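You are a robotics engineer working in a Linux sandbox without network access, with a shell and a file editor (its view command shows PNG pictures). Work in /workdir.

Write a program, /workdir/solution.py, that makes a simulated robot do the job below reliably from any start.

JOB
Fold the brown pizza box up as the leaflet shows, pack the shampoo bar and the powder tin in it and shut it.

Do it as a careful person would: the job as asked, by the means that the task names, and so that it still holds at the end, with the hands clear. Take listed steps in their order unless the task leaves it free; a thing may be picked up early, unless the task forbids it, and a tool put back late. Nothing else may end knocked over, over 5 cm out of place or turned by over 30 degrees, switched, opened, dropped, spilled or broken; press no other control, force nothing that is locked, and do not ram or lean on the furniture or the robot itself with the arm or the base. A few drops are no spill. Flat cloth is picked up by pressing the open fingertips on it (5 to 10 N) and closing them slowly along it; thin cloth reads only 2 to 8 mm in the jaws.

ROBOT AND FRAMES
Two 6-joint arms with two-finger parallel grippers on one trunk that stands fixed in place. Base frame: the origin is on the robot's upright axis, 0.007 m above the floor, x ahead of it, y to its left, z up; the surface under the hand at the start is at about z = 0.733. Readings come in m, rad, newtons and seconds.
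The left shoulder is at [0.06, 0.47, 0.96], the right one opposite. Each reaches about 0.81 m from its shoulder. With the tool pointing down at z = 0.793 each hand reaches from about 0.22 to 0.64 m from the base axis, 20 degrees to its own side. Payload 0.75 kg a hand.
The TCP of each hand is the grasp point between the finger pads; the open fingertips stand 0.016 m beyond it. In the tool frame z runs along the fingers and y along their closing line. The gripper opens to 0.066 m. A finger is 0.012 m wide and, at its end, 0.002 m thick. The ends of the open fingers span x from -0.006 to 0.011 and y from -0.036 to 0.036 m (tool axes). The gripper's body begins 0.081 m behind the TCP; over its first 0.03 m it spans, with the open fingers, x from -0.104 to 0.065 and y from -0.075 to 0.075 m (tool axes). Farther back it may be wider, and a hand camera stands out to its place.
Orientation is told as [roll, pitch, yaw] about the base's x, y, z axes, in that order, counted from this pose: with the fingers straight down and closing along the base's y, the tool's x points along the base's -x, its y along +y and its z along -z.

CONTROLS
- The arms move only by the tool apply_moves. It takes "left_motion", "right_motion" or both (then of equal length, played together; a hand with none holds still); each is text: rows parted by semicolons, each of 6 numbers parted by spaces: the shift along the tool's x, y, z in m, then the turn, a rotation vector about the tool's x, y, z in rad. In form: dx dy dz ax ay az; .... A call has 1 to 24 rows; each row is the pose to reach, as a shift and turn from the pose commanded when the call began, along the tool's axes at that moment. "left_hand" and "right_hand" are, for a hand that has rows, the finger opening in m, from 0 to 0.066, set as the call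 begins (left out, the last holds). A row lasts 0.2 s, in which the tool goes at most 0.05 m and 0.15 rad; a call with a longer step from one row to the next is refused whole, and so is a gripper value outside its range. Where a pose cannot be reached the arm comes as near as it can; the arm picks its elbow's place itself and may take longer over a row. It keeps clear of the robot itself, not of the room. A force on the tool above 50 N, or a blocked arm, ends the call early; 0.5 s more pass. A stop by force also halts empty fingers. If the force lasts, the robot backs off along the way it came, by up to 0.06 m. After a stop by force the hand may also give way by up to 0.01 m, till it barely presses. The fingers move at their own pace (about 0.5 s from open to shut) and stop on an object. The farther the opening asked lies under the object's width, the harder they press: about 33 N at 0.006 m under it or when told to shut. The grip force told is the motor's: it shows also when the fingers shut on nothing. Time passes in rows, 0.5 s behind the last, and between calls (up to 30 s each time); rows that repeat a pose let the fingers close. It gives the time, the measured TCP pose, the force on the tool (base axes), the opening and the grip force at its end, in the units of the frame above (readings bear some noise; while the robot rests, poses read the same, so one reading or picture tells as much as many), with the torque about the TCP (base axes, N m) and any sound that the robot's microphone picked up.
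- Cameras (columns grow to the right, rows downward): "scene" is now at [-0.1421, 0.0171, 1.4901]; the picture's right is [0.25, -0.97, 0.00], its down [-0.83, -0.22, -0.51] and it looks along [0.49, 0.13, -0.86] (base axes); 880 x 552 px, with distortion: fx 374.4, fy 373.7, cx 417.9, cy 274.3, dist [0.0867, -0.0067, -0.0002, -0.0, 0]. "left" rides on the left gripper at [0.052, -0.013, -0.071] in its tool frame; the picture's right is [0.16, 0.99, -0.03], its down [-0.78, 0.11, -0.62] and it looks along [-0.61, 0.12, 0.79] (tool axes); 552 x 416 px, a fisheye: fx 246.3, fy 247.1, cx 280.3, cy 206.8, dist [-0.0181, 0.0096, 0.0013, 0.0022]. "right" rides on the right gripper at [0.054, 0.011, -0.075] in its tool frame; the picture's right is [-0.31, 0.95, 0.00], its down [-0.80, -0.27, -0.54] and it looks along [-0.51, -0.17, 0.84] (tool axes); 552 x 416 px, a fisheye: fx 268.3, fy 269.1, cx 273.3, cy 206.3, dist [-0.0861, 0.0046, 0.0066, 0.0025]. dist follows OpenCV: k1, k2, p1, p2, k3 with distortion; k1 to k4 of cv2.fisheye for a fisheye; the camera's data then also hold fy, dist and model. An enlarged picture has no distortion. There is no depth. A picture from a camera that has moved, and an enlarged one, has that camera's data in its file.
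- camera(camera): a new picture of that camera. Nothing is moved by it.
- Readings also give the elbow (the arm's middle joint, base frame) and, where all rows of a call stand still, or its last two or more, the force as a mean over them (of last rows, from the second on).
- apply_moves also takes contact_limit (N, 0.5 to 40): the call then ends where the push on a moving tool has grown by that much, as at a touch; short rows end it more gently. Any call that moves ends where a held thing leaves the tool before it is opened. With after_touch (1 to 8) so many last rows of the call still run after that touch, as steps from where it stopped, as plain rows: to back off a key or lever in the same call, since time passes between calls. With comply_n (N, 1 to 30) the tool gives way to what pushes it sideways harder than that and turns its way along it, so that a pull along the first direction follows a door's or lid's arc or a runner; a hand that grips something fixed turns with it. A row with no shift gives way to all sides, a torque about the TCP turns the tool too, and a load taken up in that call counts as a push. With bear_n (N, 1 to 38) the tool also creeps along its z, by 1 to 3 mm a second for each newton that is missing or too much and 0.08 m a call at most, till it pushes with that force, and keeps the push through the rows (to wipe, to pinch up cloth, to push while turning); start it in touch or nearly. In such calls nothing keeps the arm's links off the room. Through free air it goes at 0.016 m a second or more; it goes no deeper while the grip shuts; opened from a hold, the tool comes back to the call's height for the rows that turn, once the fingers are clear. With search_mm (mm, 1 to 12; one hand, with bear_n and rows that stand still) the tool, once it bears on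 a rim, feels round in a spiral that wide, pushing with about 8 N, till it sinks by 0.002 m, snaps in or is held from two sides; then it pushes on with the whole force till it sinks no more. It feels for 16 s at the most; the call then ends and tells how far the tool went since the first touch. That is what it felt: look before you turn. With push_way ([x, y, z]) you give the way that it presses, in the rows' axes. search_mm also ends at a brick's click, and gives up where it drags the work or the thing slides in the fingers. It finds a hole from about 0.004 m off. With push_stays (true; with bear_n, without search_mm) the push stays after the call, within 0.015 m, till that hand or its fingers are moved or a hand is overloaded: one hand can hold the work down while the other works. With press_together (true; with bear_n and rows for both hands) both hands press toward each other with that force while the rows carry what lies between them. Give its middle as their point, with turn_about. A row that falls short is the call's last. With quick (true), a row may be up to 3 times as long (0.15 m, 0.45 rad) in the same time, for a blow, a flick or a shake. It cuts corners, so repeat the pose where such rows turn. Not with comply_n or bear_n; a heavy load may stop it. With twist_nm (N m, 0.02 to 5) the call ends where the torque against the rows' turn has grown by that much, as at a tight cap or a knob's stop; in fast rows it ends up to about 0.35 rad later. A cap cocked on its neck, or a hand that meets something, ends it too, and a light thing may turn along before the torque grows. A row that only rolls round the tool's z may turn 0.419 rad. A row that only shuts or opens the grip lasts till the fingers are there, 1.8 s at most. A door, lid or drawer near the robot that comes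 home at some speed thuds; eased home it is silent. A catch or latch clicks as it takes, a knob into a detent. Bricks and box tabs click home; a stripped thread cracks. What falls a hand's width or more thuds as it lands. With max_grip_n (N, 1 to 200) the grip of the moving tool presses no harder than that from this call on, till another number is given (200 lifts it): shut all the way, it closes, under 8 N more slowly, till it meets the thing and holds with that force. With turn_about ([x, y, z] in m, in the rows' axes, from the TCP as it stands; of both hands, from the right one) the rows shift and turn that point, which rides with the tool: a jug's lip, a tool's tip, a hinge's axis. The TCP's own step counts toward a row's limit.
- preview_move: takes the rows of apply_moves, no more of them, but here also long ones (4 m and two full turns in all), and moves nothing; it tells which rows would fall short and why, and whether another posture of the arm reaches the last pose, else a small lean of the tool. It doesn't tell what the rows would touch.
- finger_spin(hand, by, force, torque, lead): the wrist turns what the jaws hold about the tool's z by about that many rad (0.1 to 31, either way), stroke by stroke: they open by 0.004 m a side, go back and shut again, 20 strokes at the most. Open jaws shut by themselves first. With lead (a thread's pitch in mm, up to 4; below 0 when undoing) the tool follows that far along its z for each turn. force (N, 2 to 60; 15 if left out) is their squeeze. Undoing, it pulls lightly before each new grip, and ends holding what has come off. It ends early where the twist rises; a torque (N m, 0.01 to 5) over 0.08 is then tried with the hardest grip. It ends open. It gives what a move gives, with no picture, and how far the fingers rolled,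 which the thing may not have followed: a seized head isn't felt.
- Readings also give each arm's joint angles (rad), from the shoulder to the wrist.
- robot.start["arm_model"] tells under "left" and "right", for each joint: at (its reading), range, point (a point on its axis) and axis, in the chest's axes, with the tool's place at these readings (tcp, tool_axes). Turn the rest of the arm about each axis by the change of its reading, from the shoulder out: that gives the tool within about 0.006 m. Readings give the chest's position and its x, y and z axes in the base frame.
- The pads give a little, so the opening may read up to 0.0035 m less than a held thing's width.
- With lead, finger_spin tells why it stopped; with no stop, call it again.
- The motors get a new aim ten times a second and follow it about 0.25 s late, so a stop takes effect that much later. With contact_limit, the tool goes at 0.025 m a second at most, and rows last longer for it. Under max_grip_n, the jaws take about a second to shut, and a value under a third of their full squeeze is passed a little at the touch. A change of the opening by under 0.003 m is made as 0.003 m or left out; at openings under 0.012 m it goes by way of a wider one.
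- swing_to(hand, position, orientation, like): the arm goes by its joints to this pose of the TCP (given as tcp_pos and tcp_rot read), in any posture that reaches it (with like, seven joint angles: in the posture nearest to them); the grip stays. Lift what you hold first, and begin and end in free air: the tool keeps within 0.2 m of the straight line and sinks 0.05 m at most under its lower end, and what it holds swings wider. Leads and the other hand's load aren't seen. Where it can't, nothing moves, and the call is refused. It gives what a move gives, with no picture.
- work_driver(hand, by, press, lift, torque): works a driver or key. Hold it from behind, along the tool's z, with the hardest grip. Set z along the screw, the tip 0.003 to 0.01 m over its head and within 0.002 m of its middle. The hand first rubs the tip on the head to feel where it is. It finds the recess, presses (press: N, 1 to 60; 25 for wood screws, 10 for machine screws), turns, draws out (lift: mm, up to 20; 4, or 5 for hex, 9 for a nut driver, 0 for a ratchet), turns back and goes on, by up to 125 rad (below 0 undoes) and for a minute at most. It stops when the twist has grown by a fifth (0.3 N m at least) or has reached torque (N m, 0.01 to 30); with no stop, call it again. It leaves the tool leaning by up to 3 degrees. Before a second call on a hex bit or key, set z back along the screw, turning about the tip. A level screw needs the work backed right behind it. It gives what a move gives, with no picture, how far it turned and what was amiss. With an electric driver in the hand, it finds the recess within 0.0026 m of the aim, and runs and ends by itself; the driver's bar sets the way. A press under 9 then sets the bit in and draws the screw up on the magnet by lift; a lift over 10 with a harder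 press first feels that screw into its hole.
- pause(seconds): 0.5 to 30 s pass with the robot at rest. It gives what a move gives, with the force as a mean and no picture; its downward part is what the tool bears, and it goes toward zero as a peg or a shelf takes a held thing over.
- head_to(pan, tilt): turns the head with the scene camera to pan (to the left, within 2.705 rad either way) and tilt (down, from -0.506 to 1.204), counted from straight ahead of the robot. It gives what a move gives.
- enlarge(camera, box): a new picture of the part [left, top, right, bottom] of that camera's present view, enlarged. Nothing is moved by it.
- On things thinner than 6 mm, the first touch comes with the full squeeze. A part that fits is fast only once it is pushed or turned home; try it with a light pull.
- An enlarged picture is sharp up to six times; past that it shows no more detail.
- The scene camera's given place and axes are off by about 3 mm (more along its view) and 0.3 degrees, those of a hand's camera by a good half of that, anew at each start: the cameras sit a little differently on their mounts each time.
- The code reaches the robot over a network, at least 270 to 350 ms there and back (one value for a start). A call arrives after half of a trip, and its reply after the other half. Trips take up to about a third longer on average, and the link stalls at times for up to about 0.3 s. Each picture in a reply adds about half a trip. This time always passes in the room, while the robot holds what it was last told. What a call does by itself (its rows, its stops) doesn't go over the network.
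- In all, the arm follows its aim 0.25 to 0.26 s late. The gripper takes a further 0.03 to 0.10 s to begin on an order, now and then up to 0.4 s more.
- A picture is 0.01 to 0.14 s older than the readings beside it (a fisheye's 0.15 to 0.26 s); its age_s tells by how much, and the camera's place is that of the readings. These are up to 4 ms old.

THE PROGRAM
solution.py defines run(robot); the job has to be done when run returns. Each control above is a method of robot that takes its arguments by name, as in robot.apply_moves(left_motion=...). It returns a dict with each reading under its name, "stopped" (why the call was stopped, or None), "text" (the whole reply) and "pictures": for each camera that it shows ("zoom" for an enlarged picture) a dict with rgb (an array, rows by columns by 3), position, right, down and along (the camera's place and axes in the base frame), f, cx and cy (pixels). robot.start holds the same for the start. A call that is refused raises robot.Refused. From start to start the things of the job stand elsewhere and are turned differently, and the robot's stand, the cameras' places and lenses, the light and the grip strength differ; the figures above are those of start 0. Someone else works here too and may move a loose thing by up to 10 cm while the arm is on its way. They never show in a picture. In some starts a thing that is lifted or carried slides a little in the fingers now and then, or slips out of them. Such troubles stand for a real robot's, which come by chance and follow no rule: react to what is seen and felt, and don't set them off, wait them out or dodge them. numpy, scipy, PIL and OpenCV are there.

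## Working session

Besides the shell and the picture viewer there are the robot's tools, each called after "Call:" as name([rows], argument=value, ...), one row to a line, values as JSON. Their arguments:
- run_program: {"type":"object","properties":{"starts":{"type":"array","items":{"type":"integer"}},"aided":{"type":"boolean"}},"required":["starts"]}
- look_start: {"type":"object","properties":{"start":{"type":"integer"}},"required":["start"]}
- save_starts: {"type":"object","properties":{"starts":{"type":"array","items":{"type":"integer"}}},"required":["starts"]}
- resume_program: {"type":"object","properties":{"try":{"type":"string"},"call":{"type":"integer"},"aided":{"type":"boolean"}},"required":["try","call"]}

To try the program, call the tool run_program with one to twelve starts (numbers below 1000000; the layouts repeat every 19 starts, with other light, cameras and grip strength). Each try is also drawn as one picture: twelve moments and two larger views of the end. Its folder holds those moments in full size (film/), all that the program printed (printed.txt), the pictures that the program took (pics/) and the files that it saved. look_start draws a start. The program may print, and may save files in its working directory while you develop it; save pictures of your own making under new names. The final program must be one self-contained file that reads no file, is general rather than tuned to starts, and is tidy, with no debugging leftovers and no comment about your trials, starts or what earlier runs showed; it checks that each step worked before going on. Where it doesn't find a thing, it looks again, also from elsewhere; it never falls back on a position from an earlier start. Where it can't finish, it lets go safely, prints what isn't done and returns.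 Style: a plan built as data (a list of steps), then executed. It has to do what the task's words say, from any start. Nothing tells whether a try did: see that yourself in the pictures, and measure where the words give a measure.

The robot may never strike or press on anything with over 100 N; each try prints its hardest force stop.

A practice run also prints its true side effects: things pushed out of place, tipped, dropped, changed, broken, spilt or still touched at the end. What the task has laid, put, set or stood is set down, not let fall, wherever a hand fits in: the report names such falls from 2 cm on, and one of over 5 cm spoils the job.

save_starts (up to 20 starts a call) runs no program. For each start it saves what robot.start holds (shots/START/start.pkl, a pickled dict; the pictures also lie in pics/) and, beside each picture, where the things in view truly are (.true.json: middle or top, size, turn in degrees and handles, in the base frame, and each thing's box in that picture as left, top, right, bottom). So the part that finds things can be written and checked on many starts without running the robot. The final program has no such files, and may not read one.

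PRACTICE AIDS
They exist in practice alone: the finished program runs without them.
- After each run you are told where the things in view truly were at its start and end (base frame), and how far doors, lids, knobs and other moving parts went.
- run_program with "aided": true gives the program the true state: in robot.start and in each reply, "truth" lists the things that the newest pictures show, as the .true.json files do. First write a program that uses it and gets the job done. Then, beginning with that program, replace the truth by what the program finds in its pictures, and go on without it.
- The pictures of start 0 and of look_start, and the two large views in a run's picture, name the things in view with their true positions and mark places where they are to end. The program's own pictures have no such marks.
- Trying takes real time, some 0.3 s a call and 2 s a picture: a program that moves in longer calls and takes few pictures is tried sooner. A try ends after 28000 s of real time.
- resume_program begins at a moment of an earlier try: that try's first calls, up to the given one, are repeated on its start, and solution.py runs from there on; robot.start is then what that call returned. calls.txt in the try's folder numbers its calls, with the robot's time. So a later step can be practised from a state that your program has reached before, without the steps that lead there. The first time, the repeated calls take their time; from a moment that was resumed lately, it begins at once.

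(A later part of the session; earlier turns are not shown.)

```bash
cd /workdir && cat src/60_fold.py
```

```text
# ------------------------------------------------------------------------------ room to work in
# A stand is where on the bench the box is best worked on: its x, y and heading, how much of a
# departure from each matters alike, and how far the work reaches along the box's own x and y.

Stand = namedtuple('Stand', 'best tolerance reach')
FLAT_STAND = Stand((390, -160, 0), (30, 70, 20), (140, 185))
SIDE_STAND = Stand((394, -185, 3), (10, 45, 9), (138, 195))
EAR_STAND = Stand((362, -185, 3), (12, 30, 6), (122, 197))
ROLLING_STAND = Stand((372, -175, 3), (10, 25, 7), (135, 110))
WING_STAND = Stand((378, -45, 4), (7, 45, 3), (124, 104))
PACKING_STAND = Stand((368, -45, 3), (10, 38, 6), (160, 104))
NOTCH, NOTCH_MOUTH, BLANK_MIDDLE = np.array([(97, -134, 0), (116, -144, 0), (0, -60, 0)])


def clutter(job):
    """Points (x, y) on the outlines of all else that is on the bench, and of the bench itself."""
    middle, reach = np.array([440, -180, job.level(0)]), np.array([201, 480])
    view = job.close_up_around(middle, reach)
    return outlines(job.box, view, middle, reach, 0, 3)[:, :2]


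def misfit(job, stand, place):
    """How far a pose is from a stand, and how deep it takes box and hands into the clutter."""
    far, front = stand.reach
    room = half_planes(np.array([(-105, front), (far - 35, front), (far, front - 60),
                                 (far, -340), (80, -340), (-105, -70)]))
    depths = (room[2] - (job.clutter - place[:2, 3]) @ place[:2, :2] @ room[:2]).min(axis=1)
    steps = (np.r_[place[:2, 3], heading(place[:, 0])] - stand.best) / stand.tolerance
    return (depths.max(initial=0) / 5) ** 2 + steps @ steps


def stand_place(job, stand):
    """The pose nearest to a stand at which the box and the hands keep clear of the clutter."""
    steps = np.mgrid[-1.5:2.1:0.5, -5:1.1:0.25, -2.5:2.6:0.5].reshape(3, -1).T
    return min((pose((x, y, job.level(0)), turn(angle * Z))
                for x, y, angle in stand.best + stand.tolerance * steps),
               key=lambda place: misfit(job, stand, place))


def pin(job, arm, point, axes, force, opening=WIDE_OPEN):
    """Holds the box down by setting both fingertips on one of its points."""
    place = job.box.at(point, axes)
    if arm.push.any() and np.linalg.norm(difference(arm.aim, place)[:3]) < 6:
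        arm.move(rows=3)
        return
    unpin(job, arm)
    arm.hop(shifted(place, 25 * Z), job.level(OVER_WALLS), opening)
    place = job.look().at(point, axes)
    arm.move(shifted(place, 25 * Z), shifted(place, 8 * Z), place, stride=8)
    arm.move(push=-force * Z, rows=4)
    if point[2] == CARD:
        arm.gauge()
        arm.move()


def unpin(job, arm):
    if arm.push.any():
        arm.move(push=NO_PUSH, rows=3)
        arm.move(shifted(arm.aim, 6 * Z), job.lifted(arm.aim), stride=15, rows=2)


def clear_view(job):
    for arm in job.arms:
        unpin(job, arm)
        if arm.aim[2, 3] < job.level(230):
            arm.travel(job.lifted(arm.aim, 230))
        arm.park()


def choose_goal(job, stand):
    clear_view(job)
    job.look()
    job.clutter = clutter(job)
    job.stand, job.goal = stand, stand_place(job, stand)


def strain(job, place):
    """Above zero if a blank's far side is too far off or too crowded to be pried up."""
    from_hand = np.abs((job.clutter - place[:2, 3]) @ place[:2, :2] - (105, 0))
    crowding = np.sort(np.r_[np.full(10, -np.inf), ((50, 60) - from_hand).min(axis=1)])[-10]
    return max(job.right.stretch(place @ pose((100, 0, 60), upright(0, 0, 90))) - 565, crowding)


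def towed(place, shift, steps=6):
    """Where a blank ends that is drawn along by its notch: it swings round as it trails."""
    for _ in range(steps):
        notch, middle = carry(place, [NOTCH, BLANK_MIDDLE])
        swing = np.cross(notch - middle, shift / steps) / (np.sum((notch - middle) ** 2) + 135 ** 2)
        place = shifted(swung(notch, np.degrees(swing)) @ place, shift / steps)
    return place


def tow_blank(job):
    """Hooks the fingers between the far wing and ear and draws the far side within reach."""
    arm = job.right

    def cost(shift):
        place = towed(job.box.place, shift)
        overreach = arm.stretch(pose(carry(place, NOTCH), leaning(azimuth, 8))) - 570
        return misfit(job, FLAT_STAND, place) + max(0, strain(job, place) / 4 + 5, overreach) ** 2

    for slack in (0, 4, 8, 12):
        choose_goal(job, FLAT_STAND)
        if strain(job, job.box.place) < slack:
            return
        azimuth = heading(arm.shoulder - carry(job.box.place, NOTCH))
        axes = arm.roomiest([leaning(azimuth, lean) for lean in (8, 16, 24, 32)],
                            carry(job.box.place, [NOTCH_MOUTH]))
        arm.hop(pose(carry(job.box.place, NOTCH_MOUTH + 25 * Z), axes), job.level(OVER_WALLS), 0)
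        mouth, notch = (pose(point, axes) for point in carry(job.look().place, [NOTCH_MOUTH, NOTCH]))
        shift = min((job.box.way(turn(angle * Z) @ X) * length
                     for angle in range(150, 271, 10) for length in range(20, 161, 14)), key=cost)
        arm.move(shifted(mouth, 25 * Z), shifted(mouth, 6 * Z), mouth, stride=8)
        arm.move(notch, push=2 * unit(notch[:3, 3] - mouth[:3, 3]) - 2.5 * Z, rows=5)
        arm.move(push=2.5 * (unit(shift) - Z), rows=2)
        arm.move(pose(notch[:3, 3] + shift, leaning(azimuth, 8)), stride=8)
        job.box = job.box.moved(towed(job.box.place, shift))
        unpin(job, arm)


def take_wall(job, grasp, flare=(0, 0, 0)):
    """The right hand grips a wall from above, whose top may lean out by twice the flare."""
    arm, wide = job.right, shifted(grasp, flare)
    arm.hop(job.lifted(job.box.place @ wide, 68), job.box.outline()[:, 2].max() + 30, 50)
    place = job.look().place
    arm.move(job.lifted(place @ wide, 68), place @ wide, stride=15)
    arm.grip_card(place @ grasp, rows=5)


def leave_wall(job):
    job.right.move(grip=44, push=NO_PUSH, rows=3)
    job.right.move(job.lifted(job.right.aim))


def at_goal(job, slack=1):
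    miss = difference(job.goal, job.look().place)
    return np.linalg.norm(miss[:2]) < 9 * slack and abs(miss[5]) < 3.5 * slack


def take_to_goal(job, across):
    grasp = pose((across * HALF_WIDTH, -35, 12), upright(0, 0, 90))
    take_wall(job, grasp, 8 * across * X)
    job.right.move(job.goal @ grasp, stride=10, swivel=2)
    job.box = job.box.moved(job.goal)


def slide_box(job, stand):
    """Slides the box to a stand by a raised side, unless it stands well enough already."""
    if job.stand == stand and at_goal(job, slack=1.7):
        return
    choose_goal(job, stand)
    for _ in range(4):
        if at_goal(job) or misfit(job, stand, job.box.place) < 1.3:
            return
        across = -1 if job.box.place[0, 3] > 425 and job.box.angles['near side'] > 60 else 1
        take_to_goal(job, across)
        leave_wall(job)
    raise Trouble('the box does not stay where it is put')


# ------------------------------------------------------------------------------ sides and ears

FIRST_PRY_FORCE = {'far side': 29, 'near side': 23}


def astride(box, panel, out, height, lean, opening):
    """The pose of jaws across the crease of a side, from the place of their inner fingertip.

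    That tip is `out` beyond the crease and the hand leans outward by `lean`. Where it would come
    into line with the forearm, it also leans along the crease.
    """
    point, axis = CREASES[panel]
    outward, tilt = np.cross(Z, axis), turn(-lean * axis)
    bearing = heading(HALF_WIDTH * X - carry(inverse(box.place), SHOULDERS['right']))
    skew = np.clip(0.66 * (27 - bearing), 0, 22) * (panel == 'far side')
    inner = outward * (point @ outward + out) + (height + 5.5 * sin(skew)) * Z
    return box.at(inner + tilt @ outward * opening / 2, tilt @ upright(0, skew, 90))


def as_felt(box, arm):
    """The box, shifted by as much as the hand that pins it has come to rest beside its aim."""
    return box.moved(shifted(box.place, arm.miss * (1, 1, 0)))


def pry(job, panel, lean):
    """Bends a lying side a little further up; tells whether the jaws have shut on its faces.

    One fingertip pins the card just inside the crease while the other bites the free edge and
    rocks upward. The crease keeps some of the bend.
    """
    arm, box, angle = job.right, job.box, job.box.angles[panel]
    force, bite, narrowest = ((FIRST_PRY_FORCE[panel], 13, 43) if angle < 4 else
                              (18, 12, 38) if angle < 16 else
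                              (12, 10, 30) if angle < 30 else (10, 16, 0))
    span = 5 + WALL * cos(min(angle, 70))
    wide = span + 9
    arm.move(*(astride(box, panel, -7, height, lean, wide)
               for height in (12 + WALL * sin(angle), 12)), grip=wide, stride=15, rows=2)
    arm.move(astride(box, panel, -7, CARD, lean, wide), stride=3)
    arm.move(push=-min(force, 15) * Z, rows=3)
    arm.gauge()
    if narrowest:
        arm.move(astride(box, panel, -6, CARD, lean, span), grip=narrowest, squeeze=6, rows=6)
        box, span = as_felt(box, arm), arm.opening
        arm.move(astride(box, panel, -6, CARD, lean, span), push=-force * Z, rows=2)
    arm.move(astride(box, panel, -6, CARD, lean, span if narrowest else span / 2),
             grip=narrowest, squeeze=bite, rows=3 if narrowest else 6)
    if arm.opening > 12:
        span, leans = arm.opening, np.linspace(lean, -40, 24)
        arm.move(*(astride(box, panel, -6, CARD, lean, span) for lean in leans))
        lean = leans[-1] + 9
        arm.move(astride(box, panel, -6, CARD, lean, arm.opening), push=-8 * Z, rows=3)
    if 0.6 < arm.opening < 12:
        return True
    span = arm.opening + 4
    arm.move(astride(box, panel, -6, CARD, lean, span), grip=span, push=NO_PUSH, rows=2)
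    arm.move(shifted(arm.aim, 8 * Z), rows=2)
    arm.move(astride(box, panel, -6, 55, 0, wide), grip=wide, rows=6)
    return False


def raise_side(job, side):
    """Pries a side off the table until it can be gripped, and bends it past upright."""
    arm, panel = job.right, f'{side} side'
    arm.hop(astride(job.look(), panel, -6, 60, 0, 60), job.level(OVER_WALLS), WIDE_OPEN)
    for lean in 3 * (2, 2.5, 1.5):
        flat = job.look({panel: (0, 110)}).angles[panel] < 4
        if pry(job, panel, lean if flat else 0):
            break
    else:
        raise Trouble('it does not come off the table')
    arm.move(astride(job.box, panel, -4, 4, 0, CARD), push=-5 * Z, rows=3)
    job.expect({panel: 90})
    box = job.look({panel: (0, 120)})
    arm.grip_card(astride(box, panel, -1.5, 4, 0, CARD), rows=4)
    arm.move(astride(box, panel, -3, 4, -41, CARD), swivel=3)
    arm.move(astride(box, panel, -1.5, 5, 5, CARD), push=NO_PUSH, swivel=4.5)
    arm.move(astride(box, panel, -15, 8, 0, 44), grip=44, rows=3)
    arm.move(job.lifted(arm.aim))
    job.expect({panel: 68})


def crease_side(job, side):
    """Bends a side so far over the base that it springs back to upright."""
    arm, panel, inside = job.right, f'{side} side', 38

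    def bend(angle, force):
        lean = np.interp(angle, (76, 97, 138), (3, 16, 47))
        out, up, _ = turn((angle - lean) * Z) @ (WALL, -1.5, 0) + turn(-lean * Z) @ (inside, -1.5, 0)
        opening = max(out - 0.087 * up,
                      (inside * sin(angle) + 1.5 * cos(angle) + 1.5) / sin(angle - lean))
        arm.move(astride(box, panel, -inside, CARD, -lean, opening), grip=opening - 2.5,
                 push=-force * Z, rows=3)

    arm.hop(astride(job.box, panel, -33, 70, 0, WIDE_OPEN), job.level(OVER_WALLS), WIDE_OPEN)
    box = job.look()
    arm.move(*(astride(box, panel, -33, height, 0, WIDE_OPEN) for height in (70, 14)), stride=15)
    arm.move(*(astride(box, panel, -inside, height, -3, WIDE_OPEN) for height in (9, CARD)), rows=3)
    arm.move(push=-16 * Z, rows=3)
    box = as_felt(box, arm)
    for angle in np.linspace(78, 141, 7):
        bend(angle, 18)
    for angle in (126, 110, 94, 78):
        bend(angle, 8)
    arm.move(astride(box, panel, -inside, 8, 0, 60), grip=60, push=NO_PUSH, rows=2)
    arm.move(astride(box, panel, -28, OVER_WALLS, 0, 60))
    job.expect({panel: 80})


def hold_blank(job, across):
    """The left hand holds the blank down by its front edge, to one side of the middle."""
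    point = np.array([28 if across > 0 else -40, 166, CARD])
    azimuths = heading(job.box.way(Y)) + np.array([0, -8, 8, -16, 16])
    axes = job.left.roomiest([leaning(azimuth, 38) for azimuth in azimuths],
                             carry(job.box.place, [point - 30 * Z, point + 25 * Z]))
    pin(job, job.left, point, job.box.place[:3, :3].T @ axes, 16, 56)


def fold_ear(job, side, end, tilt):
    """Grips an ear from above and turns it so far in that it springs back to a right angle.

    The hand is tilted along the ear by as much as keeps it clear of the other hand.
    """
    arm, panel, across, along = job.right, f'{side} {end} ear', SIDES[side], ENDS[end]

    def grasp(angle, height=28):
        outward = np.array([-across * sin(angle), along * cos(angle), 0])
        return job.box.at((across * HALF_WIDTH, along * EAR_CREASE, height) + 42 * outward,
                          turn(heading(-across * outward) * Z) @ upright(tilt, 0, 0))

    start = job.box.angles[panel]
    arm.travel(with_axes(job.box.at((0, -30, OVER_WALLS)), arm.aim))
    hold_blank(job, -across)
    arm.travel(with_axes(arm.aim, grasp(start)))
    arm.hop(grasp(start, 64), job.level(64), 44)
    job.look()
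    top = job.overbend(panel, 155)
    arm.move(grasp(start, 64), grasp(start), stride=15)
    arm.grip_card(squeeze=12, rows=6)
    arm.move(*map(grasp, np.linspace(start, top, 24)), swivel=7.5)
    arm.move(*map(grasp, np.linspace(top, 92, 11)), swivel=7.5)
    arm.move(grip=30, rows=3)
    arm.move(grasp(100, 64))
    job.expect({panel: 85})


# ------------------------------------------------------------------------ front and back walls

def on_inner_wall(wall, roll, reach):
    """A point on the outside of the inner wall, near its near end and `reach` from its crease."""
    frame = Box(np.eye(4)).folded({'front wall': wall, 'roll': roll}).frames()['inner wall']
    return carry(frame, (-50, ROLL_CREASE + reach, -CARD / 2))


def raise_front(job):
    """The right hand tips the blank by its near side; the left gets under the front wall.

    As the wall comes up, the box is slid toward the left hand into the room that this frees.
    """
    left, right, opening = job.left, job.right, 34
    grasp = pose((-HALF_WIDTH, -15, 14), upright(0, -22, -90))
    goal = stand_place(job, ROLLING_STAND)
    axes = left.roomiest([leaning(azimuth, 42, 90) for azimuth in (90, 82, 75, 100, 110)],
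                         np.linspace(carry(job.box.place, (-50, 180, 10)),
                                     carry(goal, (-50, 50, 80)), 8))

    def scoop(point, place=None):
        place = job.box.place if place is None else place
        return pose(carry(place, point) - axes[:, 1] * opening / 2, axes)

    unpin(job, left)
    take_wall(job, grasp, -6 * X)
    left.hop(scoop((-50, 200, 40)), job.level(OVER_WALLS), opening)
    start = job.look().place
    held = right.aim
    right.move(shifted(held, 14 * Z), rows=3)
    left.move(scoop((-50, 194, 40)), scoop((-50, 192, 8)))
    left.move(scoop((-50, 188, 1.5)), rows=3)
    left.move(scoop((-50, 164, 1.5)), stride=5)
    job.link.play(Stroke(left, [scoop(on_inner_wall(15, 8, 32))]), Stroke(right, [held], -4 * Z),
                  stride=6)
    left.move(*(scoop(on_inner_wall(*stage)) for stage in ((28, 10, 30), (45, 10, 26))), stride=8)
    places = [start @ nudge(difference(start, goal) * share) for share in (0.4, 0.75, 1, 1)]
    job.link.play(Stroke(left, [scoop(on_inner_wall(wall, 10, 26), place)
                                for wall, place in zip((58, 70, 82, 90), places)]),
                  Stroke(right, [place @ inverse(start) @ held for place in places]),
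                  stride=7, swivel=1.7)
    job.box = job.box.moved(goal).folded({'front wall': 45})
    left.move(scoop((-50, 105, 95)), scoop((-50, 135, 120)), stride=12)
    leave_wall(job)


def roll_front(job):
    """The left hand turns the inner wall over the ears and holds it down there.

    If it is turned over already, the hand holds the front wall upright by its top edge.
    """
    left = job.left

    def finger(wall, roll, reach, short=0):
        overhang = 20 * max(0, cos(wall + 2 * roll)) * (reach > 0)
        return job.box.at(on_inner_wall(wall, roll, reach) + (-5, overhang + short, 0),
                          leaning(np.interp(wall, (55, 90), (92, 130)), 35))

    def set_upright(start, end):
        left.move(job.lifted(finger(*start, 25), 115), finger(*start, 25), stride=15)
        left.move(*(finger(*stage, 3) for stage in np.linspace(start, end, 10)), stride=10)

    job.stand, job.goal = ROLLING_STAND, stand_place(job, ROLLING_STAND)
    take_to_goal(job, across=1)
    job.right.move(push=-4 * Z, rows=2)
    job.expect({'far side': 90})
    left.hop(job.lifted(finger(45, 0, 26, 25), 115), job.level(130), 0)
    box = job.look({'front wall': (15, 92), 'roll': (0, 70)})
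    wall, roll = box.angles['front wall'], box.angles['roll']
    if roll < 30:
        set_upright((wall, roll, 26 - roll / 2), (90, max(roll, 12), 26 - roll / 2))
        left.move(finger(90, 30, 26), push=box.way((0, -2, -2)), stride=5)
        left.move(finger(90, 45, 26), push=-3 * Z, stride=5)
        left.move(shifted(left.aim, -10 * Z), push=-4 * Z, rows=4)
    else:
        set_upright((wall, 0, -13), (90, 0, -11))
        left.move(push=box.way((0, -4, -12)), rows=4)
    job.expect({'front wall': 88, 'roll': 54, 'far front ear': 90, 'near front ear': 90,
                'near side': 88, 'far side': 88})
    leave_wall(job)


def lock_front(job):
    """The right hand squeezes the rolled wall together; the left presses its tabs home.

    The jaws shut on a slant, which lifts the tabs over the floor instead of wedging them on it.
    """
    left, right = job.left, job.right

    def clamp(y, height, lean=0):
        return job.box.at((45, y, height), upright(14, lean, 0))

    def on_top(y, height):
        return job.box.at((-52, y, height), leaning(138, 40))

    right.hop(clamp(10, OVER_WALLS, -10), job.level(OVER_WALLS), 54)
    job.look()
    right.move(clamp(71, 80, 12))
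    right.move(clamp(71, 42, 12), stride=7)
    right.move(clamp(62, 33, 8), grip=33, rows=4)
    right.move(clamp(63, 26), rows=3)
    left.move(shifted(left.aim, 30 * Z), on_top(58, 72), push=NO_PUSH, stride=10)
    left.move(on_top(58, 47), stride=6)
    for slant, first, meanwhile, last in ((6, 18, 10, 26), (8, 25, 20, 31), (10, 30, 4, 34)):
        left.move(push=-first * Z, rows=3)
        right.move(clamp(66, 11, -slant), grip=27, push=-2 * Z, rows=4)
        right.move(clamp(69, 11, -slant), grip=20, rows=3)
        left.move(push=-meanwhile * Z, rows=2)
        right.move(clamp(73, 13, 2), grip=0, push=NO_PUSH, rows=8)
        if 5 < right.opening < 12:
            right.move(clamp(73, 12), grip=0, squeeze=8, push=-7 * Z, rows=3)
            left.move(push=-last * Z, rows=8)
        if tabs_home(job):
            break
    unpin(job, left)
    job.expect({'front wall': 90, 'roll': 90} if tabs_home(job) else {'front wall': 55})
    left.travel(job.lifted(left.aim, 120))
    left.park()
    leave_wall(job)


def tabs_home(job):
    return job.link.clicks >= 2


def raise_back_wall(job):
    """Holding the front wall, tips the box up onto its back wall and down again."""
    arm, grasp = job.right, pose((0, 73, 18), upright(0, 0, 0))
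    take_wall(job, grasp)
    tipped = [job.box.place @ swung((0, -HALF_LENGTH, CARD / 2), angle * X) @ grasp
              for angle in np.linspace(0, 93, 24)]
    arm.move(*tipped, push=-4 * Z)
    arm.move(*tipped[::-1], push=NO_PUSH)
    job.expect({'back wall': 33, 'lid': 3})
    leave_wall(job)
    clear_view(job)


# -------------------------------------------------------------------------------------- the lid

def brace(job):
    """The left hand holds the box down by the top of its front wall."""
    if not job.left.push.any():
        pin(job, job.left, (0, 66, 51), upright(0, 50, -90), 18)


def behind_lid(job, target, opening):
    """Brings the right hand round the raised lid to a pose behind it."""
    arm, box = job.right, job.box
    if carry(inverse(box.place), arm.aim[:3, 3])[1] > -140 or arm.aim[2, 3] > job.level(250):
        arm.travel(job.lifted(arm.aim, 250), box.at((-40, -320, 250), upright(0, -40, 0)))
    edge = carry(inverse(box.place) @ box.frames()['lid'], (0, FLAP_CREASE - 45, 0))[1] - 35
    ends = [shifted(place, box.way(Y) * min(0, edge - carry(inverse(box.place), place[:3, 3])[1]))
            for place in (arm.aim, target)]
    arm.travel(*ends, target, grip=opening)
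    arm.settle()


def fold_lid_panel(job, panel, point, slant, lifts):
    """Grips a wing or the flap by its faces and bends it over, with the lid at the given lifts."""
    arm, back = job.right, np.array([sin(slant), -cos(slant), 0])

    def grasp(lift, angle, short=0):
        frame = job.box.folded({'back wall': lift, panel: angle}).frames()[panel]
        return frame @ pose(np.r_[point, 0] + short * back, pointing(-back, Z))

    def sweep(start, end, count):
        arm.move(*(grasp(*stage) for stage in np.linspace(start, end, count)), swivel=7.5)

    brace(job)
    rest, start = job.box.angles['back wall'], job.box.angles[panel]
    low = max(rest, 38)
    behind_lid(job, with_axes(grasp(rest, start, 55), grasp(low, start)), 50)
    rest = job.look().angles['back wall']
    arm.move(*(with_axes(grasp(rest, start, short), grasp(low, start)) for short in (55, 0)),
             stride=15)
    arm.grip_card(grasp(low, start), squeeze=15, rows=7)
    sweep((low, start), (lifts[0] or low, start), 10)
    sweep((lifts[0] or low, start), (lifts[1], 119), 22)
    sweep((lifts[1], 119), (rest + 3, 61), 14)
    arm.move(grip=34, rows=3)
    arm.move(grasp(rest + 3, 61, 60 if panel == 'flap' else 110))
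    job.expect({panel: 59})


def crease_wing(job, side):
    """Takes a half-raised wing from edge to edge and bends it until it stays at a right angle."""
    arm, panel, outward = job.right, f'{side} wing', SIDES[side] * X

    def grasp(lift, angle, short=0):
        frame = job.box.folded({'back wall': lift, panel: angle}).frames()[panel]
        return frame @ pose(96 * outward + (0, -215 - short, 1.5),
                            pointing((0, cos(19), sin(19)), outward))

    def sweep(start, end, count):
        arm.move(*(grasp(*stage) for stage in np.linspace(start, end, count)))

    brace(job)
    rest, start = job.box.angles['back wall'], job.box.angles[panel]
    behind_lid(job, with_axes(grasp(rest, start, 105), grasp(max(rest, 42), start)), WIDE_OPEN)
    rest = job.look().angles['back wall']
    top = job.overbend(panel, 162)
    arm.move(*(with_axes(grasp(rest, start, short), arm.aim) for short in (105, 0)), stride=15)
    arm.move(grasp(rest + 8, start), grip=50, rows=3)
    arm.move(grip=0, squeeze=12, rows=6)
    if not 34 < arm.opening < 47:
        raise Trouble('the wing is not between the fingers')
    sweep((rest + 8, start), (70, start), 6)
    sweep((70, start), (70, top), 24)
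    sweep((70, top), (rest + 8, 95), 20)
    arm.move(grip=WIDE_OPEN, rows=3)
    arm.move(grasp(rest + 4, 95, 110))
    job.expect({panel: 90})


def lid_frames(box, swing, flap=0):
    """The panels' frames with the lid swung by an angle from lying flat: 180 is shut."""
    wall = min(swing, 90)
    return box.folded({'back wall': wall, 'lid': swing - wall, 'flap': flap}).frames()


def crease_lid(job):
    """Pushes the lid over from behind, after which it stands about upright."""
    arm = job.right

    def push(swing, short=0):
        off = CARD / 2 + np.interp(swing, (60, 100, 180), (5, 3, 1)) + short
        point = carry(lid_frames(job.box, swing)['lid'], (0, LID_CREASE - 95, -off))
        return pose(point, job.box.way(upright(0, -np.interp(swing, (50, 180), (80, 10)), 90)))

    brace(job)
    start = job.box.angles['back wall'] + job.box.angles['lid']
    behind_lid(job, push(start, 14), 60)
    job.look()
    arm.move(*map(push, np.linspace(start - 2, 152, 24)))
    arm.move(*map(push, np.linspace(152, 70, 17)))
    job.expect({'back wall': 48, 'lid': 28})


def shut_lid(job):
    """The right hand brings back wall and lid over; the left tucks the flap in and presses."""
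    left, right = job.left, job.right

    def straddle(swing, short=0):
        behind = job.box.at((0, -80, 35))[:3, 3]
        line = carry(lid_frames(job.box, swing)['lid'],
                     np.linspace((0, LID_CREASE - 20, -2.5), (0, LID_CREASE - 70, -2.5), 200))
        on_lid = line[np.abs(np.linalg.norm(line - behind, axis=1) - 60).argmin()]
        axes = pointing(np.cross(on_lid - behind, job.box.way(X)), on_lid - behind)
        return pose((behind + on_lid) / 2 - short * job.box.way(Y), axes)

    def front(y, height):
        return job.box.at((0, y, height), upright(0, 55, -90))

    def tuck(swing, flap):
        point = carry(lid_frames(job.box, swing, flap)['flap'], (0, FLAP_CREASE - 20, -3.5))
        return with_axes(pose(point), front(0, 0))

    brace(job)
    right.travel(straddle(125, 80), grip=60)
    right.settle()
    job.look()
    right.move(straddle(125, 50), *map(straddle, np.linspace(125, 155, 8)), stride=8)
    left.move(push=NO_PUSH, rows=3)
    left.move(front(80, 58), front(120, 65), front(115, 120))
    job.expect({'back wall': 88, 'lid': 62})
    box = job.look({'lid': (50, 72), 'flap': (35, 80)})
    left.move(tuck(155, 25))
    left.move(*(tuck(155, flap) for flap in np.linspace(25, 108, 10)), push=box.way((0, -2.5, -1)))
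    swings = np.linspace(155, 169, 10)
    job.link.play(Stroke(left, [tuck(swing, 108) for swing in swings]),
                  Stroke(right, [straddle(swing) for swing in swings], box.way((0, 3, -2))))
    left.move(front(90, 68), push=NO_PUSH, stride=6)
    right.move(push=-2 * Z)
    left.move(front(90, 100), front(50, 92))
    left.move(front(52, 54), stride=6)
    left.move(push=-8 * Z, rows=4)
    right.move(right.aim @ pose(-60 * Z), push=NO_PUSH)
    job.link.call('pause', seconds=10)
    left.move(push=NO_PUSH, rows=3)
    left.move(front(55, 130), stride=8)
    for arm in job.arms:
        arm.park()
    job.expect({crease: 90 for crease in job.box.angles if crease})
```

```bash
cd /workdir && cat src/20_robot.py src/50_job.py src/90_plan.py
```

```text
# --------------------------------------------------------------------------------------- robot

SHOULDERS = {'left': np.array([60, 470, 960.]), 'right': np.array([60, -470, 960.])}
UPPER_ARM, FOREARM, ELBOW_SKEW = 305.85, 300.0, 0.196
TCP_TO_TIP = pose((3, 0, 16))
WRIST_TO_TIP = np.array([3, 0, 215.7])
JOINT_LOW = np.array([-3.05, -1.81, 0.035, -3.05, -1.83, -3.05])
JOINT_HIGH = np.array([3.05, 1.22, 3.1, 3.05, 2.19, 3.05])
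JOINT_LAG = np.array([5.4, 12.5, 6.5, 2, 1.3, 6]) / 1000
JOINT_SAG = np.array([0, 9, -4, 0, 6, 0]) / 1000
JOINT_STIFFNESS = np.array([43, 265, 227, 78, 37, 10.4]) * 1000
WIDE_OPEN, FULL_SQUEEZE = 66, 200
ROWS_PER_CALL, ROW_STRIDE, ROW_SWIVEL = 24, 46, 8.2
HAND_BODY = (((-36, -78, -128), (30, 78, -97)), ((35, -26, -104), (63, 26, -76)),
             ((-107, -22, -166), (-43, 22, -121)), ((-36, -40, -216), (30, 40, -128)))
FINGER_LEVELS = (0, 5, 10, 16, 22, 29, 36, 44, 53, 97)
NO_PUSH = np.zeros(3)

Stroke = namedtuple('Stroke', 'arm path push', defaults=[None])


def hand_blocks(opening):
    """Low and high corners of blocks that fill a hand's shape, in the fingertips' axes."""
    blocks = list(HAND_BODY)
    for start, end in zip(FINGER_LEVELS, FINGER_LEVELS[1:]):
        half, thick = (np.interp(end, (0, 53, 97), sizes) for sizes in ((5.5, 24, 28), (3, 24, 27)))
        for inner in (opening / 2, -opening / 2 - thick):
            blocks.append(((-half, inner, -end), (half, inner + thick, -start)))
    return np.array(blocks, float).swapaxes(0, 1)


class Arm:
    """One arm. Its poses are those of the point between the fingertips."""

    def __init__(self, link, name):
        self.link, self.name = link, name
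        self.sense = 1 if name == 'right' else -1
        self.shoulder = SHOULDERS[name]
        self.rest = pose((300, -500 * self.sense, 1020), upright(0, 0, 0))
        self.offsets, self.mount, self.drop = np.zeros(6), np.eye(4), 0
        self.lead, self.push = np.zeros(6), NO_PUSH
        self.command = self.aim = self.first_reading = self.reading
        self.wanted = self.joints_for(self.aim)

    def told(self, key):
        return np.array(self.link.reply[f'{self.name}_{key}'], float)

    @property
    def reading(self):
        axes = Rotation.from_euler('xyz', self.told('tcp_rot')).as_matrix() @ upright(0, 0, 0)
        return pose(self.told('tcp_pos') * 1000, axes) @ TCP_TO_TIP

    @property
    def tip(self):
        """Where the fingertips truly are."""
        return shifted(self.pose_at(self.joints_for(self.reading) + self.offsets), -self.drop * Z)

    @property
    def miss(self):
        return self.tip[:3, 3] - self.aim[:3, 3]

    @property
    def opening(self):
        return float(self.told('gripper_width')) * 1000

    def chain(self, joints):
        """Each joint's axis and a point on it, and the pose of the fingertips."""
        angles = np.degrees(joints + (0, ELBOW_SKEW, -ELBOW_SKEW, 0, 0, 0))
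        ways = (self.sense * Z, Y, Y, self.sense * Z, Y, self.sense * Z)
        axes, point, lines = np.eye(3), self.shoulder, []
        for angle, way, length in zip(angles, ways, (0, UPPER_ARM, FOREARM, 0, 0, 0)):
            lines.append((axes @ way, point))
            axes = axes @ turn(angle * way)
            point = point + length * axes[:, 2]
        return np.array(lines), pose(point + axes @ WRIST_TO_TIP, axes)

    def pose_at(self, joints):
        return self.chain(joints)[1]

    def screens(self):
        """Poses and corners of blocks that cover the hand and the arm's two links."""
        lines = self.chain(self.joints_for(self.tip))[0]
        links = [(pose(start, pointing(end - start, lines[1, 0])),
                  np.array([[(-half, -half, -half)], [(half, half, FOREARM + half)]]))
                 for start, end, half in zip(lines[1:3, 1], lines[2:4, 1], (62, 40))]
        return [(self.tip, hand_blocks(self.opening) + [[[-3]], [[3]]]), *links]

    def stretch(self, place):
        """How far a pose takes the wrist from the shoulder."""
        return np.linalg.norm(carry(place, -WRIST_TO_TIP) - self.shoulder)

    def drawn_in(self, place):
        """A pose, brought toward the shoulder on its own level if it lies beyond reach."""
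        wrist = carry(place, -WRIST_TO_TIP) - self.shoulder
        excess = np.hypot(*wrist[:2]) - np.sqrt((UPPER_ARM + FOREARM - 4) ** 2 - wrist[2] ** 2)
        return shifted(place, -max(excess, 0) * unit(wrist * (1, 1, 0)))

    def joints_for(self, place):
        wrist = carry(place, -WRIST_TO_TIP) - self.shoulder
        straightness = (wrist @ wrist - UPPER_ARM ** 2 - FOREARM ** 2) / (2 * UPPER_ARM * FOREARM)
        bend = np.arccos(np.clip(straightness, -1, 1))
        waist = np.arctan2(wrist[1], wrist[0])
        upper = (np.arctan2(np.hypot(*wrist[:2]), wrist[2])
                 - np.arctan2(FOREARM * np.sin(bend), UPPER_ARM + FOREARM * np.cos(bend)))
        hand = (turn(np.degrees(waist) * Z) @ turn(np.degrees(upper + bend) * Y)).T @ place[:3, :3]
        return np.array([self.sense * waist, upper - ELBOW_SKEW, bend + ELBOW_SKEW,
                         self.sense * np.arctan2(hand[1, 2], hand[0, 2]),
                         np.arccos(np.clip(hand[2, 2], -1, 1)),
                         self.sense * np.arctan2(hand[2, 1], -hand[2, 0])])

    def leeway(self, place):
        """Least angle (rad) by which a pose stays off the joints' ends and a straight arm."""
        joints = self.joints_for(place)
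        return min(*(joints - JOINT_LOW), *(JOINT_HIGH - joints),
                   joints[2] - ELBOW_SKEW - 0.1, joints[4] - 0.05)

    def roomiest(self, choices, points):
        """Of some axes, the first that leave the joints room at all the points, else the best."""
        return max(choices, key=lambda axes: min(0.25, *(self.leeway(pose(point, axes))
                                                         for point in points)))

    def orders_for(self, path, push):
        """What to command so that the soft joints follow a path and end pushing as asked."""
        push = self.push if push is None else np.asarray(push, float)
        orders = []
        for place, force in zip(path, np.linspace(self.push, push, len(path) + 1)[1:]):
            joints = self.joints_for(shifted(place, self.drop * Z))
            lines = self.chain(joints)[0]
            joints += np.cross(lines[:, 0], place[:3, 3] - lines[:, 1]) @ force / JOINT_STIFFNESS
            self.lead = np.clip(self.lead + 4 * (joints - self.wanted), -JOINT_LAG, JOINT_LAG)
            self.wanted = joints
            orders.append(self.pose_at(joints - self.offsets - JOINT_SAG + self.lead))
        self.aim, self.push = path[-1], push
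        return orders

    def row_for(self, order):
        change = difference(*(place @ inverse(TCP_TO_TIP) for place in (self.command, order)))
        return ' '.join(f'{number:.6f}' for number in (*change[:3] / 1000, *np.radians(change[3:])))

    def move(self, *path, push=None, grip=None, squeeze=FULL_SQUEEZE, options=None, **pace):
        """Goes through the poses in straight lines; with none it stays and works the grip."""
        if grip is not None:
            options = {f'{self.name}_hand': min(grip, WIDE_OPEN) / 1000, 'max_grip_n': squeeze}
        self.link.play(Stroke(self, path or [self.aim], push), options=options, **pace)

    def grip_card(self, *path, **manner):
        """Shuts the jaws on the faces of a panel."""
        self.move(*path, grip=0, **manner)
        if not 0.6 < self.opening < 16:
            raise Trouble('the card is not between the fingers')

    def travel(self, *path, grip=None):
        """Goes through free air, rolling the hand the way round that its wrist allows."""
        route, path = [], list(map(self.drawn_in, path))
        for start, end in zip((self.aim, *path), path):
            rolls = self.joints_for(start)[5], self.joints_for(end)[5]
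            tilt = unit(np.cross(start[:3, 2], end[:3, 2])) * np.degrees(
                np.arccos(np.clip(start[:3, 2] @ end[:3, 2], -1, 1)))
            way = end[:3, 3] - start[:3, 3]
            count = 1 + int(max(np.linalg.norm(way) / 35, np.linalg.norm(tilt) / 5,
                                abs(rolls[1] - rolls[0]) / 0.11))
            for share in np.arange(1, count) / count:
                joints = self.joints_for(pose(start[:3, 3] + share * way,
                                              turn(share * tilt) @ start[:3, :3]))
                joints[5] = np.interp(share, (0, 1), rolls)
                joints[1:3] += np.array([-0.5, 1]) * max(0, 0.35 - joints[2])
                route.append(self.pose_at(joints))
            route.append(end)
        self.move(*route, push=NO_PUSH, grip=grip, stride=42, swivel=7.8)

    def settle(self):
        """Comes at the aim with every joint from a known side, to tell what is truly commanded."""
        aim = self.aim
        aside = self.pose_at(self.joints_for(aim) - 2.5 * JOINT_LAG * (1, 1, -1, 1, 1, 1))
        self.move(aside, aside, aim, aim, aim)
        self.command = self.pose_at(self.joints_for(self.reading) - JOINT_SAG + self.lead)

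    def give_way(self, unloaded):
        """Takes up the pose in which a broken-off move has left the arm."""
        self.aim, self.push = self.tip, NO_PUSH
        if unloaded:
            self.command = self.reading

    def gauge(self):
        """Learns its error in height from a touch on something that lies exactly at the aim."""
        self.drop = np.clip(self.drop + self.miss[2], -4, 4)

    def hop(self, target, level, grip=None):
        """Rises to a height, crosses over and comes down to a pose in free air."""
        above = [shifted(place, (level - place[2, 3]) * Z)
                 for place in (self.aim, target) if place[2, 3] < level - 1]
        self.travel(*above, target, grip=grip)
        self.settle()

    def park(self):
        if not np.allclose(self.aim, self.rest):
            self.travel(self.rest)

    def unwind(self):
        """Parks the arm, by way of its joints if its wrist has come to bend the other way."""
        joints = np.delete(self.told('joint angles'), 2)
        if np.abs(joints - self.joints_for(self.reading)).max() > 1:
            self.link.call('swing_to', hand=self.name, position=(self.rest[:3, 3] / 1000).tolist(),
                           orientation=[0, 0, 0],
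                           like=np.insert(self.joints_for(self.rest), 2, 0).tolist())
            self.give_way(unloaded=True)
        self.park()


class Link:
    """The robot's controls: both arms, moved alone or together, and the cameras."""

    def __init__(self, robot):
        self.robot, self.reply = robot, robot.start
        self.left, self.right = Arm(self, 'left'), Arm(self, 'right')
        self.clicks = 0

    def call(self, control, **arguments):
        try:
            reply = getattr(self.robot, control)(**arguments)
        except self.robot.Refused as refusal:
            raise Trouble(f'{control} was refused: {refusal}') from refusal
        self.reply = {**self.reply, **reply}
        self.clicks += str(reply.get('heard')).count('click')
        return reply

    def play(self, *strokes, options=None, stride=30, swivel=5.7, rows=1):
        """Plays the strokes together, with at least so many rows from one pose to the next."""
        arms = [stroke.arm for stroke in strokes]
        paths = subdivided([[stroke.arm.aim, *stroke.path] for stroke in strokes],
                           stride, swivel, rows)
        for arm, path in zip(arms, paths):
            if max(map(arm.stretch, path)) > UPPER_ARM + FOREARM + 1:
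                raise Trouble(f'the work is out of reach of the {arm.name} hand')
        orders = [stroke.arm.orders_for(path, stroke.push) for stroke, path in zip(strokes, paths)]
        while orders[0]:
            orders = subdivided([[arm.command, *rest] for arm, rest in zip(arms, orders)],
                                ROW_STRIDE, ROW_SWIVEL)
            done = self.send(arms, [rest[:ROWS_PER_CALL] for rest in orders], options or {})
            orders = [rest[done:] for rest in orders]
        for arm in arms:
            if np.linalg.norm(arm.miss) > 25:
                arm.give_way(unloaded=True)
                raise Trouble(f'the {arm.name} hand did not get where it was sent')

    def send(self, arms, orders, options):
        """One call of apply_moves. Returns how many of its rows were done."""
        motions = {f'{arm.name}_motion': '; '.join(map(arm.row_for, rows))
                   for arm, rows in zip(arms, orders)}
        reply = self.call('apply_moves', **motions, **options)
        stop = reply['stopped'] or ''
        ending = stop or ''.join(re.findall(r'\w+ hand out of reach.*', reply['text']))
        row = re.search(r'row (\d+)', ending)
        done = int(row[1]) if row else len(orders[0])
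        for arm, rows in zip(arms, orders):
            arm.command = arm.reading if stop or ending and not arm.push.any() else rows[done - 1]
        if 'left the tool' in stop:
            return done - 1
        if not ending or re.search(r'short by 0\.00\d* m and 0\.0(?:[0-3]\d*)? rad', ending):
            return done
        for arm in (self.left, self.right) if stop else arms:
            arm.give_way(unloaded=bool(stop))
        raise Trouble(ending)


# ---------------------------------------------------------------------- looking and calibrating

BENCH = np.array([420, -50, 742.])
HEAD_POSES = ((0, 0.95), (-0.4, 0.85), (0.4, 0.85))
GOOD_LIKENESS, FINE_LIKENESS = 0.6, 0.87
OVER_WALLS = 80
KEPT_BEND = 0.62
ARM_PLAY = np.repeat([0.5, 0.12], 3)

Sighting = namedtuple('Sighting', 'arm joints hand scale')


class Job:
    """The robot and what is known of the work."""

    def __init__(self, robot):
        self.link = Link(robot)
        self.arms = self.left, self.right = self.link.left, self.link.right
        self.head_poses = itertools.cycle(HEAD_POSES)
        self.scene_fix, self.calibrated = np.eye(4), False
        self.box = self.overview = self.clutter = self.stand = self.goal = None
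        self.bends, self.goods = {}, {}

    def level(self, height):
        return self.box.place[2, 3] + height

    def lifted(self, place, height=OVER_WALLS):
        return shifted(place, max(0, self.level(height) - place[2, 3]) * Z)

    def expect(self, angles):
        self.box = self.box.folded(angles)

    def overbend(self, crease, usual):
        """How far to bend a crease so that it rests upright, going by how it sprang back before."""
        if crease in self.bends and self.box.angles[crease] > 70:
            usual = self.bends[crease] + (90 - self.box.angles[crease]) / KEPT_BEND
        self.bends[crease] = min(usual, 174)
        return self.bends[crease]

    def view(self, picture, fix):
        axes = np.stack([picture[key] for key in ('right', 'down', 'along')], axis=1)
        place = pose(np.array(picture['position']) * 1000, Rotation.from_matrix(axes).as_matrix())
        screens = [PLATE, *self.left.screens(), *self.right.screens()]
        return View(picture['rgb'], fix @ place, picture, screens)

    def picture(self, camera):
        return self.link.call('camera', camera=camera)['pictures'][camera]

    def hand_view(self, arm):
        hand = shifted(arm.tip, arm.drop * Z) @ arm.mount
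        return self.view(self.picture(arm.name), hand @ inverse(arm.reading))

    def survey(self):
        self.overview = self.view(self.picture('scene'), self.scene_fix)
        return self.overview

    def turn_head(self):
        pan, tilt = next(self.head_poses)
        self.link.call('head_to', pan=pan, tilt=tilt)
        self.survey()

    def close_up(self, points, margin=14):
        """An enlarged picture of the scene that takes in the given points."""
        pixels, size = self.overview.project(points), self.overview.size
        low, high = pixels.min(axis=0) - margin, pixels.max(axis=0) + margin
        half = np.clip(max((high - low) / size), 1 / 6, 1) * size / 2
        middle = np.clip((low + high) / 2, half, size - half)
        frame = [int(edge) for edge in (*(middle - half), *(middle + half))]
        reply = self.link.call('enlarge', camera='scene', box=frame)
        return self.view(reply['pictures']['zoom'], self.scene_fix)

    def close_up_around(self, middle, reach):
        return self.close_up(middle + np.r_[reach, 0] * [(-1, -1, 0), (-1, 1, 0), (1, 0, 0)], 4)

    def box_view(self):
        return self.close_up(self.box.outline())

    def seek(self, turns):
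        """Finds the box roughly, wherever on the bench it is."""
        middle = np.r_[BENCH[:2], self.box.place[2, 3]]
        plan = self.survey().from_above(middle, (400, 800), 4)
        box = searched(self.box, plan, turns)
        self.box = fitted(searched(box, plan, (-2, 0, 2)), self.overview, reaches=(5, 3, 2))

    def look(self, ranges=None):
        """Measures where the box stands, and the given creases within their ranges of angles."""
        ranges, freedoms = ranges or {}, SLIDING if self.calibrated else LEVEL
        wall, lid = self.box.angles['back wall'], self.box.angles['lid']
        if wall > 0:
            ranges = {'back wall': (wall - 20, min(wall + 15, 90)), 'lid': (lid - 4, lid + 4), **ranges}
        for _ in range(3):
            view = self.box_view()
            box = fitted(self.box, view, freedoms)
            for _ in range(2):
                for crease, limits in ranges.items():
                    box = scanned(box, view, crease, *limits)
                box = fitted(box, view, freedoms, list(ranges), (6, 3))
                if likeness(box, view) > FINE_LIKENESS:
                    break
            if likeness(box, view) > GOOD_LIKENESS:
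                self.box = box
                return box
            self.seek(range(-48, 49, 4))
        raise Trouble('the box is not to be made out')


def find_blank(job):
    job.turn_head()
    for arm in job.arms:
        arm.settle()
        arm.park()
    job.box = Box(pose(BENCH))
    job.seek(range(-180, 180, 4))
    job.look()


def certainty(blank, view, hand):
    """A matrix that scales an error of the hand's pose by how surely its camera would show it."""
    edges = visible_edges(blank, view)
    points = carry(inverse(hand), blank.edge_points(edges.chosen, edges.flat))
    slopes = edges.weights * np.array([
        np.sum((view.project(carry(hand @ nudge(step), points)) - edges.pixels) * edges.normals, 1)
        for step in np.eye(6)])
    doubt = np.linalg.inv(slopes @ slopes.T + 1e-4 * np.eye(6)) + np.diag(ARM_PLAY ** 2)
    return np.linalg.cholesky(np.linalg.inv(doubt)).T


def viewpoints(job, arm, count=8):
    """Poses from which the hand's camera sees the blank well, in very different postures."""
    camera = job.view(job.link.robot.start['pictures'][arm.name], inverse(arm.first_reading))
    choices = []
    for x, y, height, forward, outward, spin in np.random.default_rng(0).uniform(
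            (320, -330, 70, -25, -5, -160), (410, 150, 190, 10, 45, 160), (1000, 6)):
        place = pose((x, y, job.box.place[2, 3] + height),
                     upright(forward, -arm.sense * outward, spin))
        joints = arm.joints_for(place)
        if arm.leeway(place) > 0.25 and joints[4] * np.cos(joints[3]) > 0.3 and len(choices) < 300:
            view = camera.moved(place @ camera.place, [PLATE, (place, hand_blocks(WIDE_OPEN))])
            choices.append((np.linalg.det(certainty(job.box, view, place)), joints))
    if len(choices) < 4 * count:
        raise Trouble(f'the {arm.name} hand has no good view of the blank')
    choices.sort(key=lambda choice: -choice[0])
    postures = np.array([joints for _, joints in choices[:len(choices) // 4]])
    chosen = [postures[0]]
    while len(chosen) < count:
        apart = np.linalg.norm((postures[:, None] - chosen) * (2, 2, 2, 2, 2, 1), axis=2)
        chosen.append(postures[apart.min(axis=1).argmax()])
    return [arm.pose_at(joints) for joints in sorted(chosen, key=lambda joints: joints[5])]


def solve_offsets(job, sightings, blank):
    """Fits the arms' joint offsets, their cameras' mounts and the blank's pose to the sightings.

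    Returns the blank's pose and by how many standard errors each sighting disagrees.
    """
    spread = np.r_[np.tile(np.repeat([0.02, 0.05, 1.5, 0.2], 3), 2), 15, 15, 10, 1]

    def adopt(numbers):
        numbers = numbers * spread
        for arm, own in zip(job.arms, numbers[:24].reshape(2, 12)):
            arm.offsets, arm.mount = own[:6], nudge(own[6:])
        return blank @ pose(numbers[24:27], turn(numbers[27] * Z))

    def misses(numbers):
        place = adopt(numbers)
        return np.concatenate([
            scale @ difference(place @ hand, arm.pose_at(joints + arm.offsets) @ arm.mount)
            for arm, joints, hand, scale in sightings] + [numbers])

    result = least_squares(misses, np.zeros(28), loss='soft_l1', f_scale=2, max_nfev=20)
    return adopt(result.x), np.sqrt(np.mean(result.fun[:-28].reshape(-1, 6) ** 2, axis=1))


def calibrate(job):
    """Uses the flat blank as a target to bring both arms and the scene camera into agreement."""
    before = blank = job.look()
    sightings, misses = [], [np.inf]
    for arm in (job.right, job.left):
        for place in viewpoints(job, arm):
            arm.travel(place, grip=WIDE_OPEN)
            arm.settle()
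            view, hand = job.hand_view(arm), arm.tip @ arm.mount
            guesses = blank, searched(blank, view, (-4, 0, 4), FLOATING)
            seen = max((fitted(guess, view, FLOATING, (), (24, 16, 10, 6, 3, 2))
                        for guess in guesses), key=lambda box: support(box, view))
            if support(seen, view) > 20 and likeness(seen, view) > GOOD_LIKENESS:
                sightings.append(Sighting(arm, arm.joints_for(arm.reading),
                                          inverse(seen.place) @ hand, certainty(seen, view, hand)))
                found, misses = solve_offsets(job, sightings, before.place)
                blank = blank.moved(found)
        arm.park()
    view = job.box_view()
    drift = np.abs(difference(before.place, fitted(before, view).place)).max()
    fewest = min(sum(sighting.arm is arm for sighting in sightings) for arm in job.arms)
    job.calibrated = drift < 1 and fewest >= 5 and np.median(misses) < 3
    if job.calibrated:
        apparent = fitted(before, view, FLOATING, (), (8, 4, 3, 2))
        job.scene_fix = blank.place @ inverse(apparent.place) @ job.scene_fix
        job.box = blank
        job.survey()


# ------------------------------------------------------------------------------------- the plan

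Step = namedtuple('Step', 'name action arguments check prepare tries', defaults=[None, 4])


def blank_found(job):
    return job.box is not None


def calibrated(job):
    return job.calibrated


def folded_to(crease, low, high, widest=115):
    """A check that a crease rests within some angles."""
    def check(job):
        return low <= job.look({crease: (0, widest)}).angles[crease] <= high
    return check


def standing_at(stand):
    return lambda job: slide_box(job, stand)


PLAN = [
    Step('find the flat box', find_blank, (), blank_found),
    Step('calibrate on it', calibrate, (), calibrated),
    Step('raise the far side', raise_side, ('far',), folded_to('far side', 52, 105), tow_blank),
    Step('crease the far side', crease_side, ('far',), folded_to('far side', 72, 105),
         standing_at(SIDE_STAND)),
    Step('raise the near side', raise_side, ('near',), folded_to('near side', 52, 105),
         standing_at(SIDE_STAND)),
    Step('crease the near side', crease_side, ('near',), folded_to('near side', 72, 105),
         standing_at(SIDE_STAND)),
    *(Step(f'fold the {side} {end} ear in', fold_ear, (side, end, tilt),
           folded_to(f'{side} {end} ear', 72, 110), standing_at(EAR_STAND))
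      for side, end, tilt in (('far', 'front', 6), ('far', 'back', 0),
                              ('near', 'front', -18), ('near', 'back', 0))),
    Step('raise the front wall', raise_front, (), folded_to('front wall', 28, 100, 100),
         standing_at(EAR_STAND)),
    Step('roll it over the ears and lock its tabs', lock_front, (), tabs_home, roll_front),
    Step('raise the back wall', raise_back_wall, (), folded_to('back wall', 22, 70, 70)),
    Step('fold the near wing', fold_lid_panel, ('near wing', (-104, -228), -10, (90, 90)),
         folded_to('near wing', 45, 100), standing_at(WING_STAND)),
    Step('crease the near wing', crease_wing, ('near',), folded_to('near wing', 83, 105),
         standing_at(WING_STAND)),
    Step('fold the far wing', fold_lid_panel, ('far wing', (104, -228), 17, (65, 65)),
         folded_to('far wing', 45, 100), standing_at(PACKING_STAND)),
    Step('crease the far wing', crease_wing, ('far',), folded_to('far wing', 83, 105),
         standing_at(PACKING_STAND)),
    Step('fold the flap', fold_lid_panel, ('flap', (0, -286), 0, (None, 20)),
         folded_to('flap', 45, 90), standing_at(PACKING_STAND)),
    *(Step(f'pack the {name}', pack, (name,), packed(name), tries=6) for name in GOODS),
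    Step('crease the lid', crease_lid, (), folded_to('lid', 15, 70, 70),
         standing_at(PACKING_STAND)),
    Step('shut the lid', shut_lid, (), folded_to('lid', 85, 100, 100), tries=1),
]


def let_go(job):
    """Opens both hands and draws them back from whatever they touch, as far as they will go."""
    def ease_off(arm):
        spread = (WIDE_OPEN - arm.opening) / 2 * abs(arm.aim[2, 1])
        arm.move(shifted(arm.aim, (3 + spread) * Z), push=NO_PUSH, rows=3)

    def open_wide(arm):
        arm.move(grip=WIDE_OPEN, rows=3)

    def draw_back(arm):
        arm.travel(shifted(arm.aim @ pose(-50 * Z), 25 * Z))

    def rise(arm):
        arm.travel(job.lifted(arm.aim, 200))

    for arm in (job.right, job.left):
        low = job.box is not None and arm.aim[2, 3] < job.level(250)
        for stage in [ease_off, open_wide, draw_back, rise] * int(low) + [Arm.unwind, Arm.settle]:
            with contextlib.suppress(Trouble):
                stage(arm)


def perform(job, step):
    """Does a step until its check passes. A step that was broken off may have worked even so."""
    broken_off = False
    for _ in range(step.tries):
        try:
            if broken_off and step.check(job):
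                return True
            if step.prepare:
                step.prepare(job)
            step.action(job, *step.arguments)
            if step.check(job):
                return True
            print(f'Trying to {step.name}: the check did not pass.')
        except Trouble as trouble:
            print(f'Trying to {step.name}: {trouble}.')
            broken_off = True
            let_go(job)
    return False


def run(robot):
    job = Job(robot)
    for index, step in enumerate(PLAN):
        if not perform(job, step):
            let_go(job)
            print('Not done:', '; '.join(later.name for later in PLAN[index:]) + '.')
            return
    print('The box is folded, packed and shut.')
```

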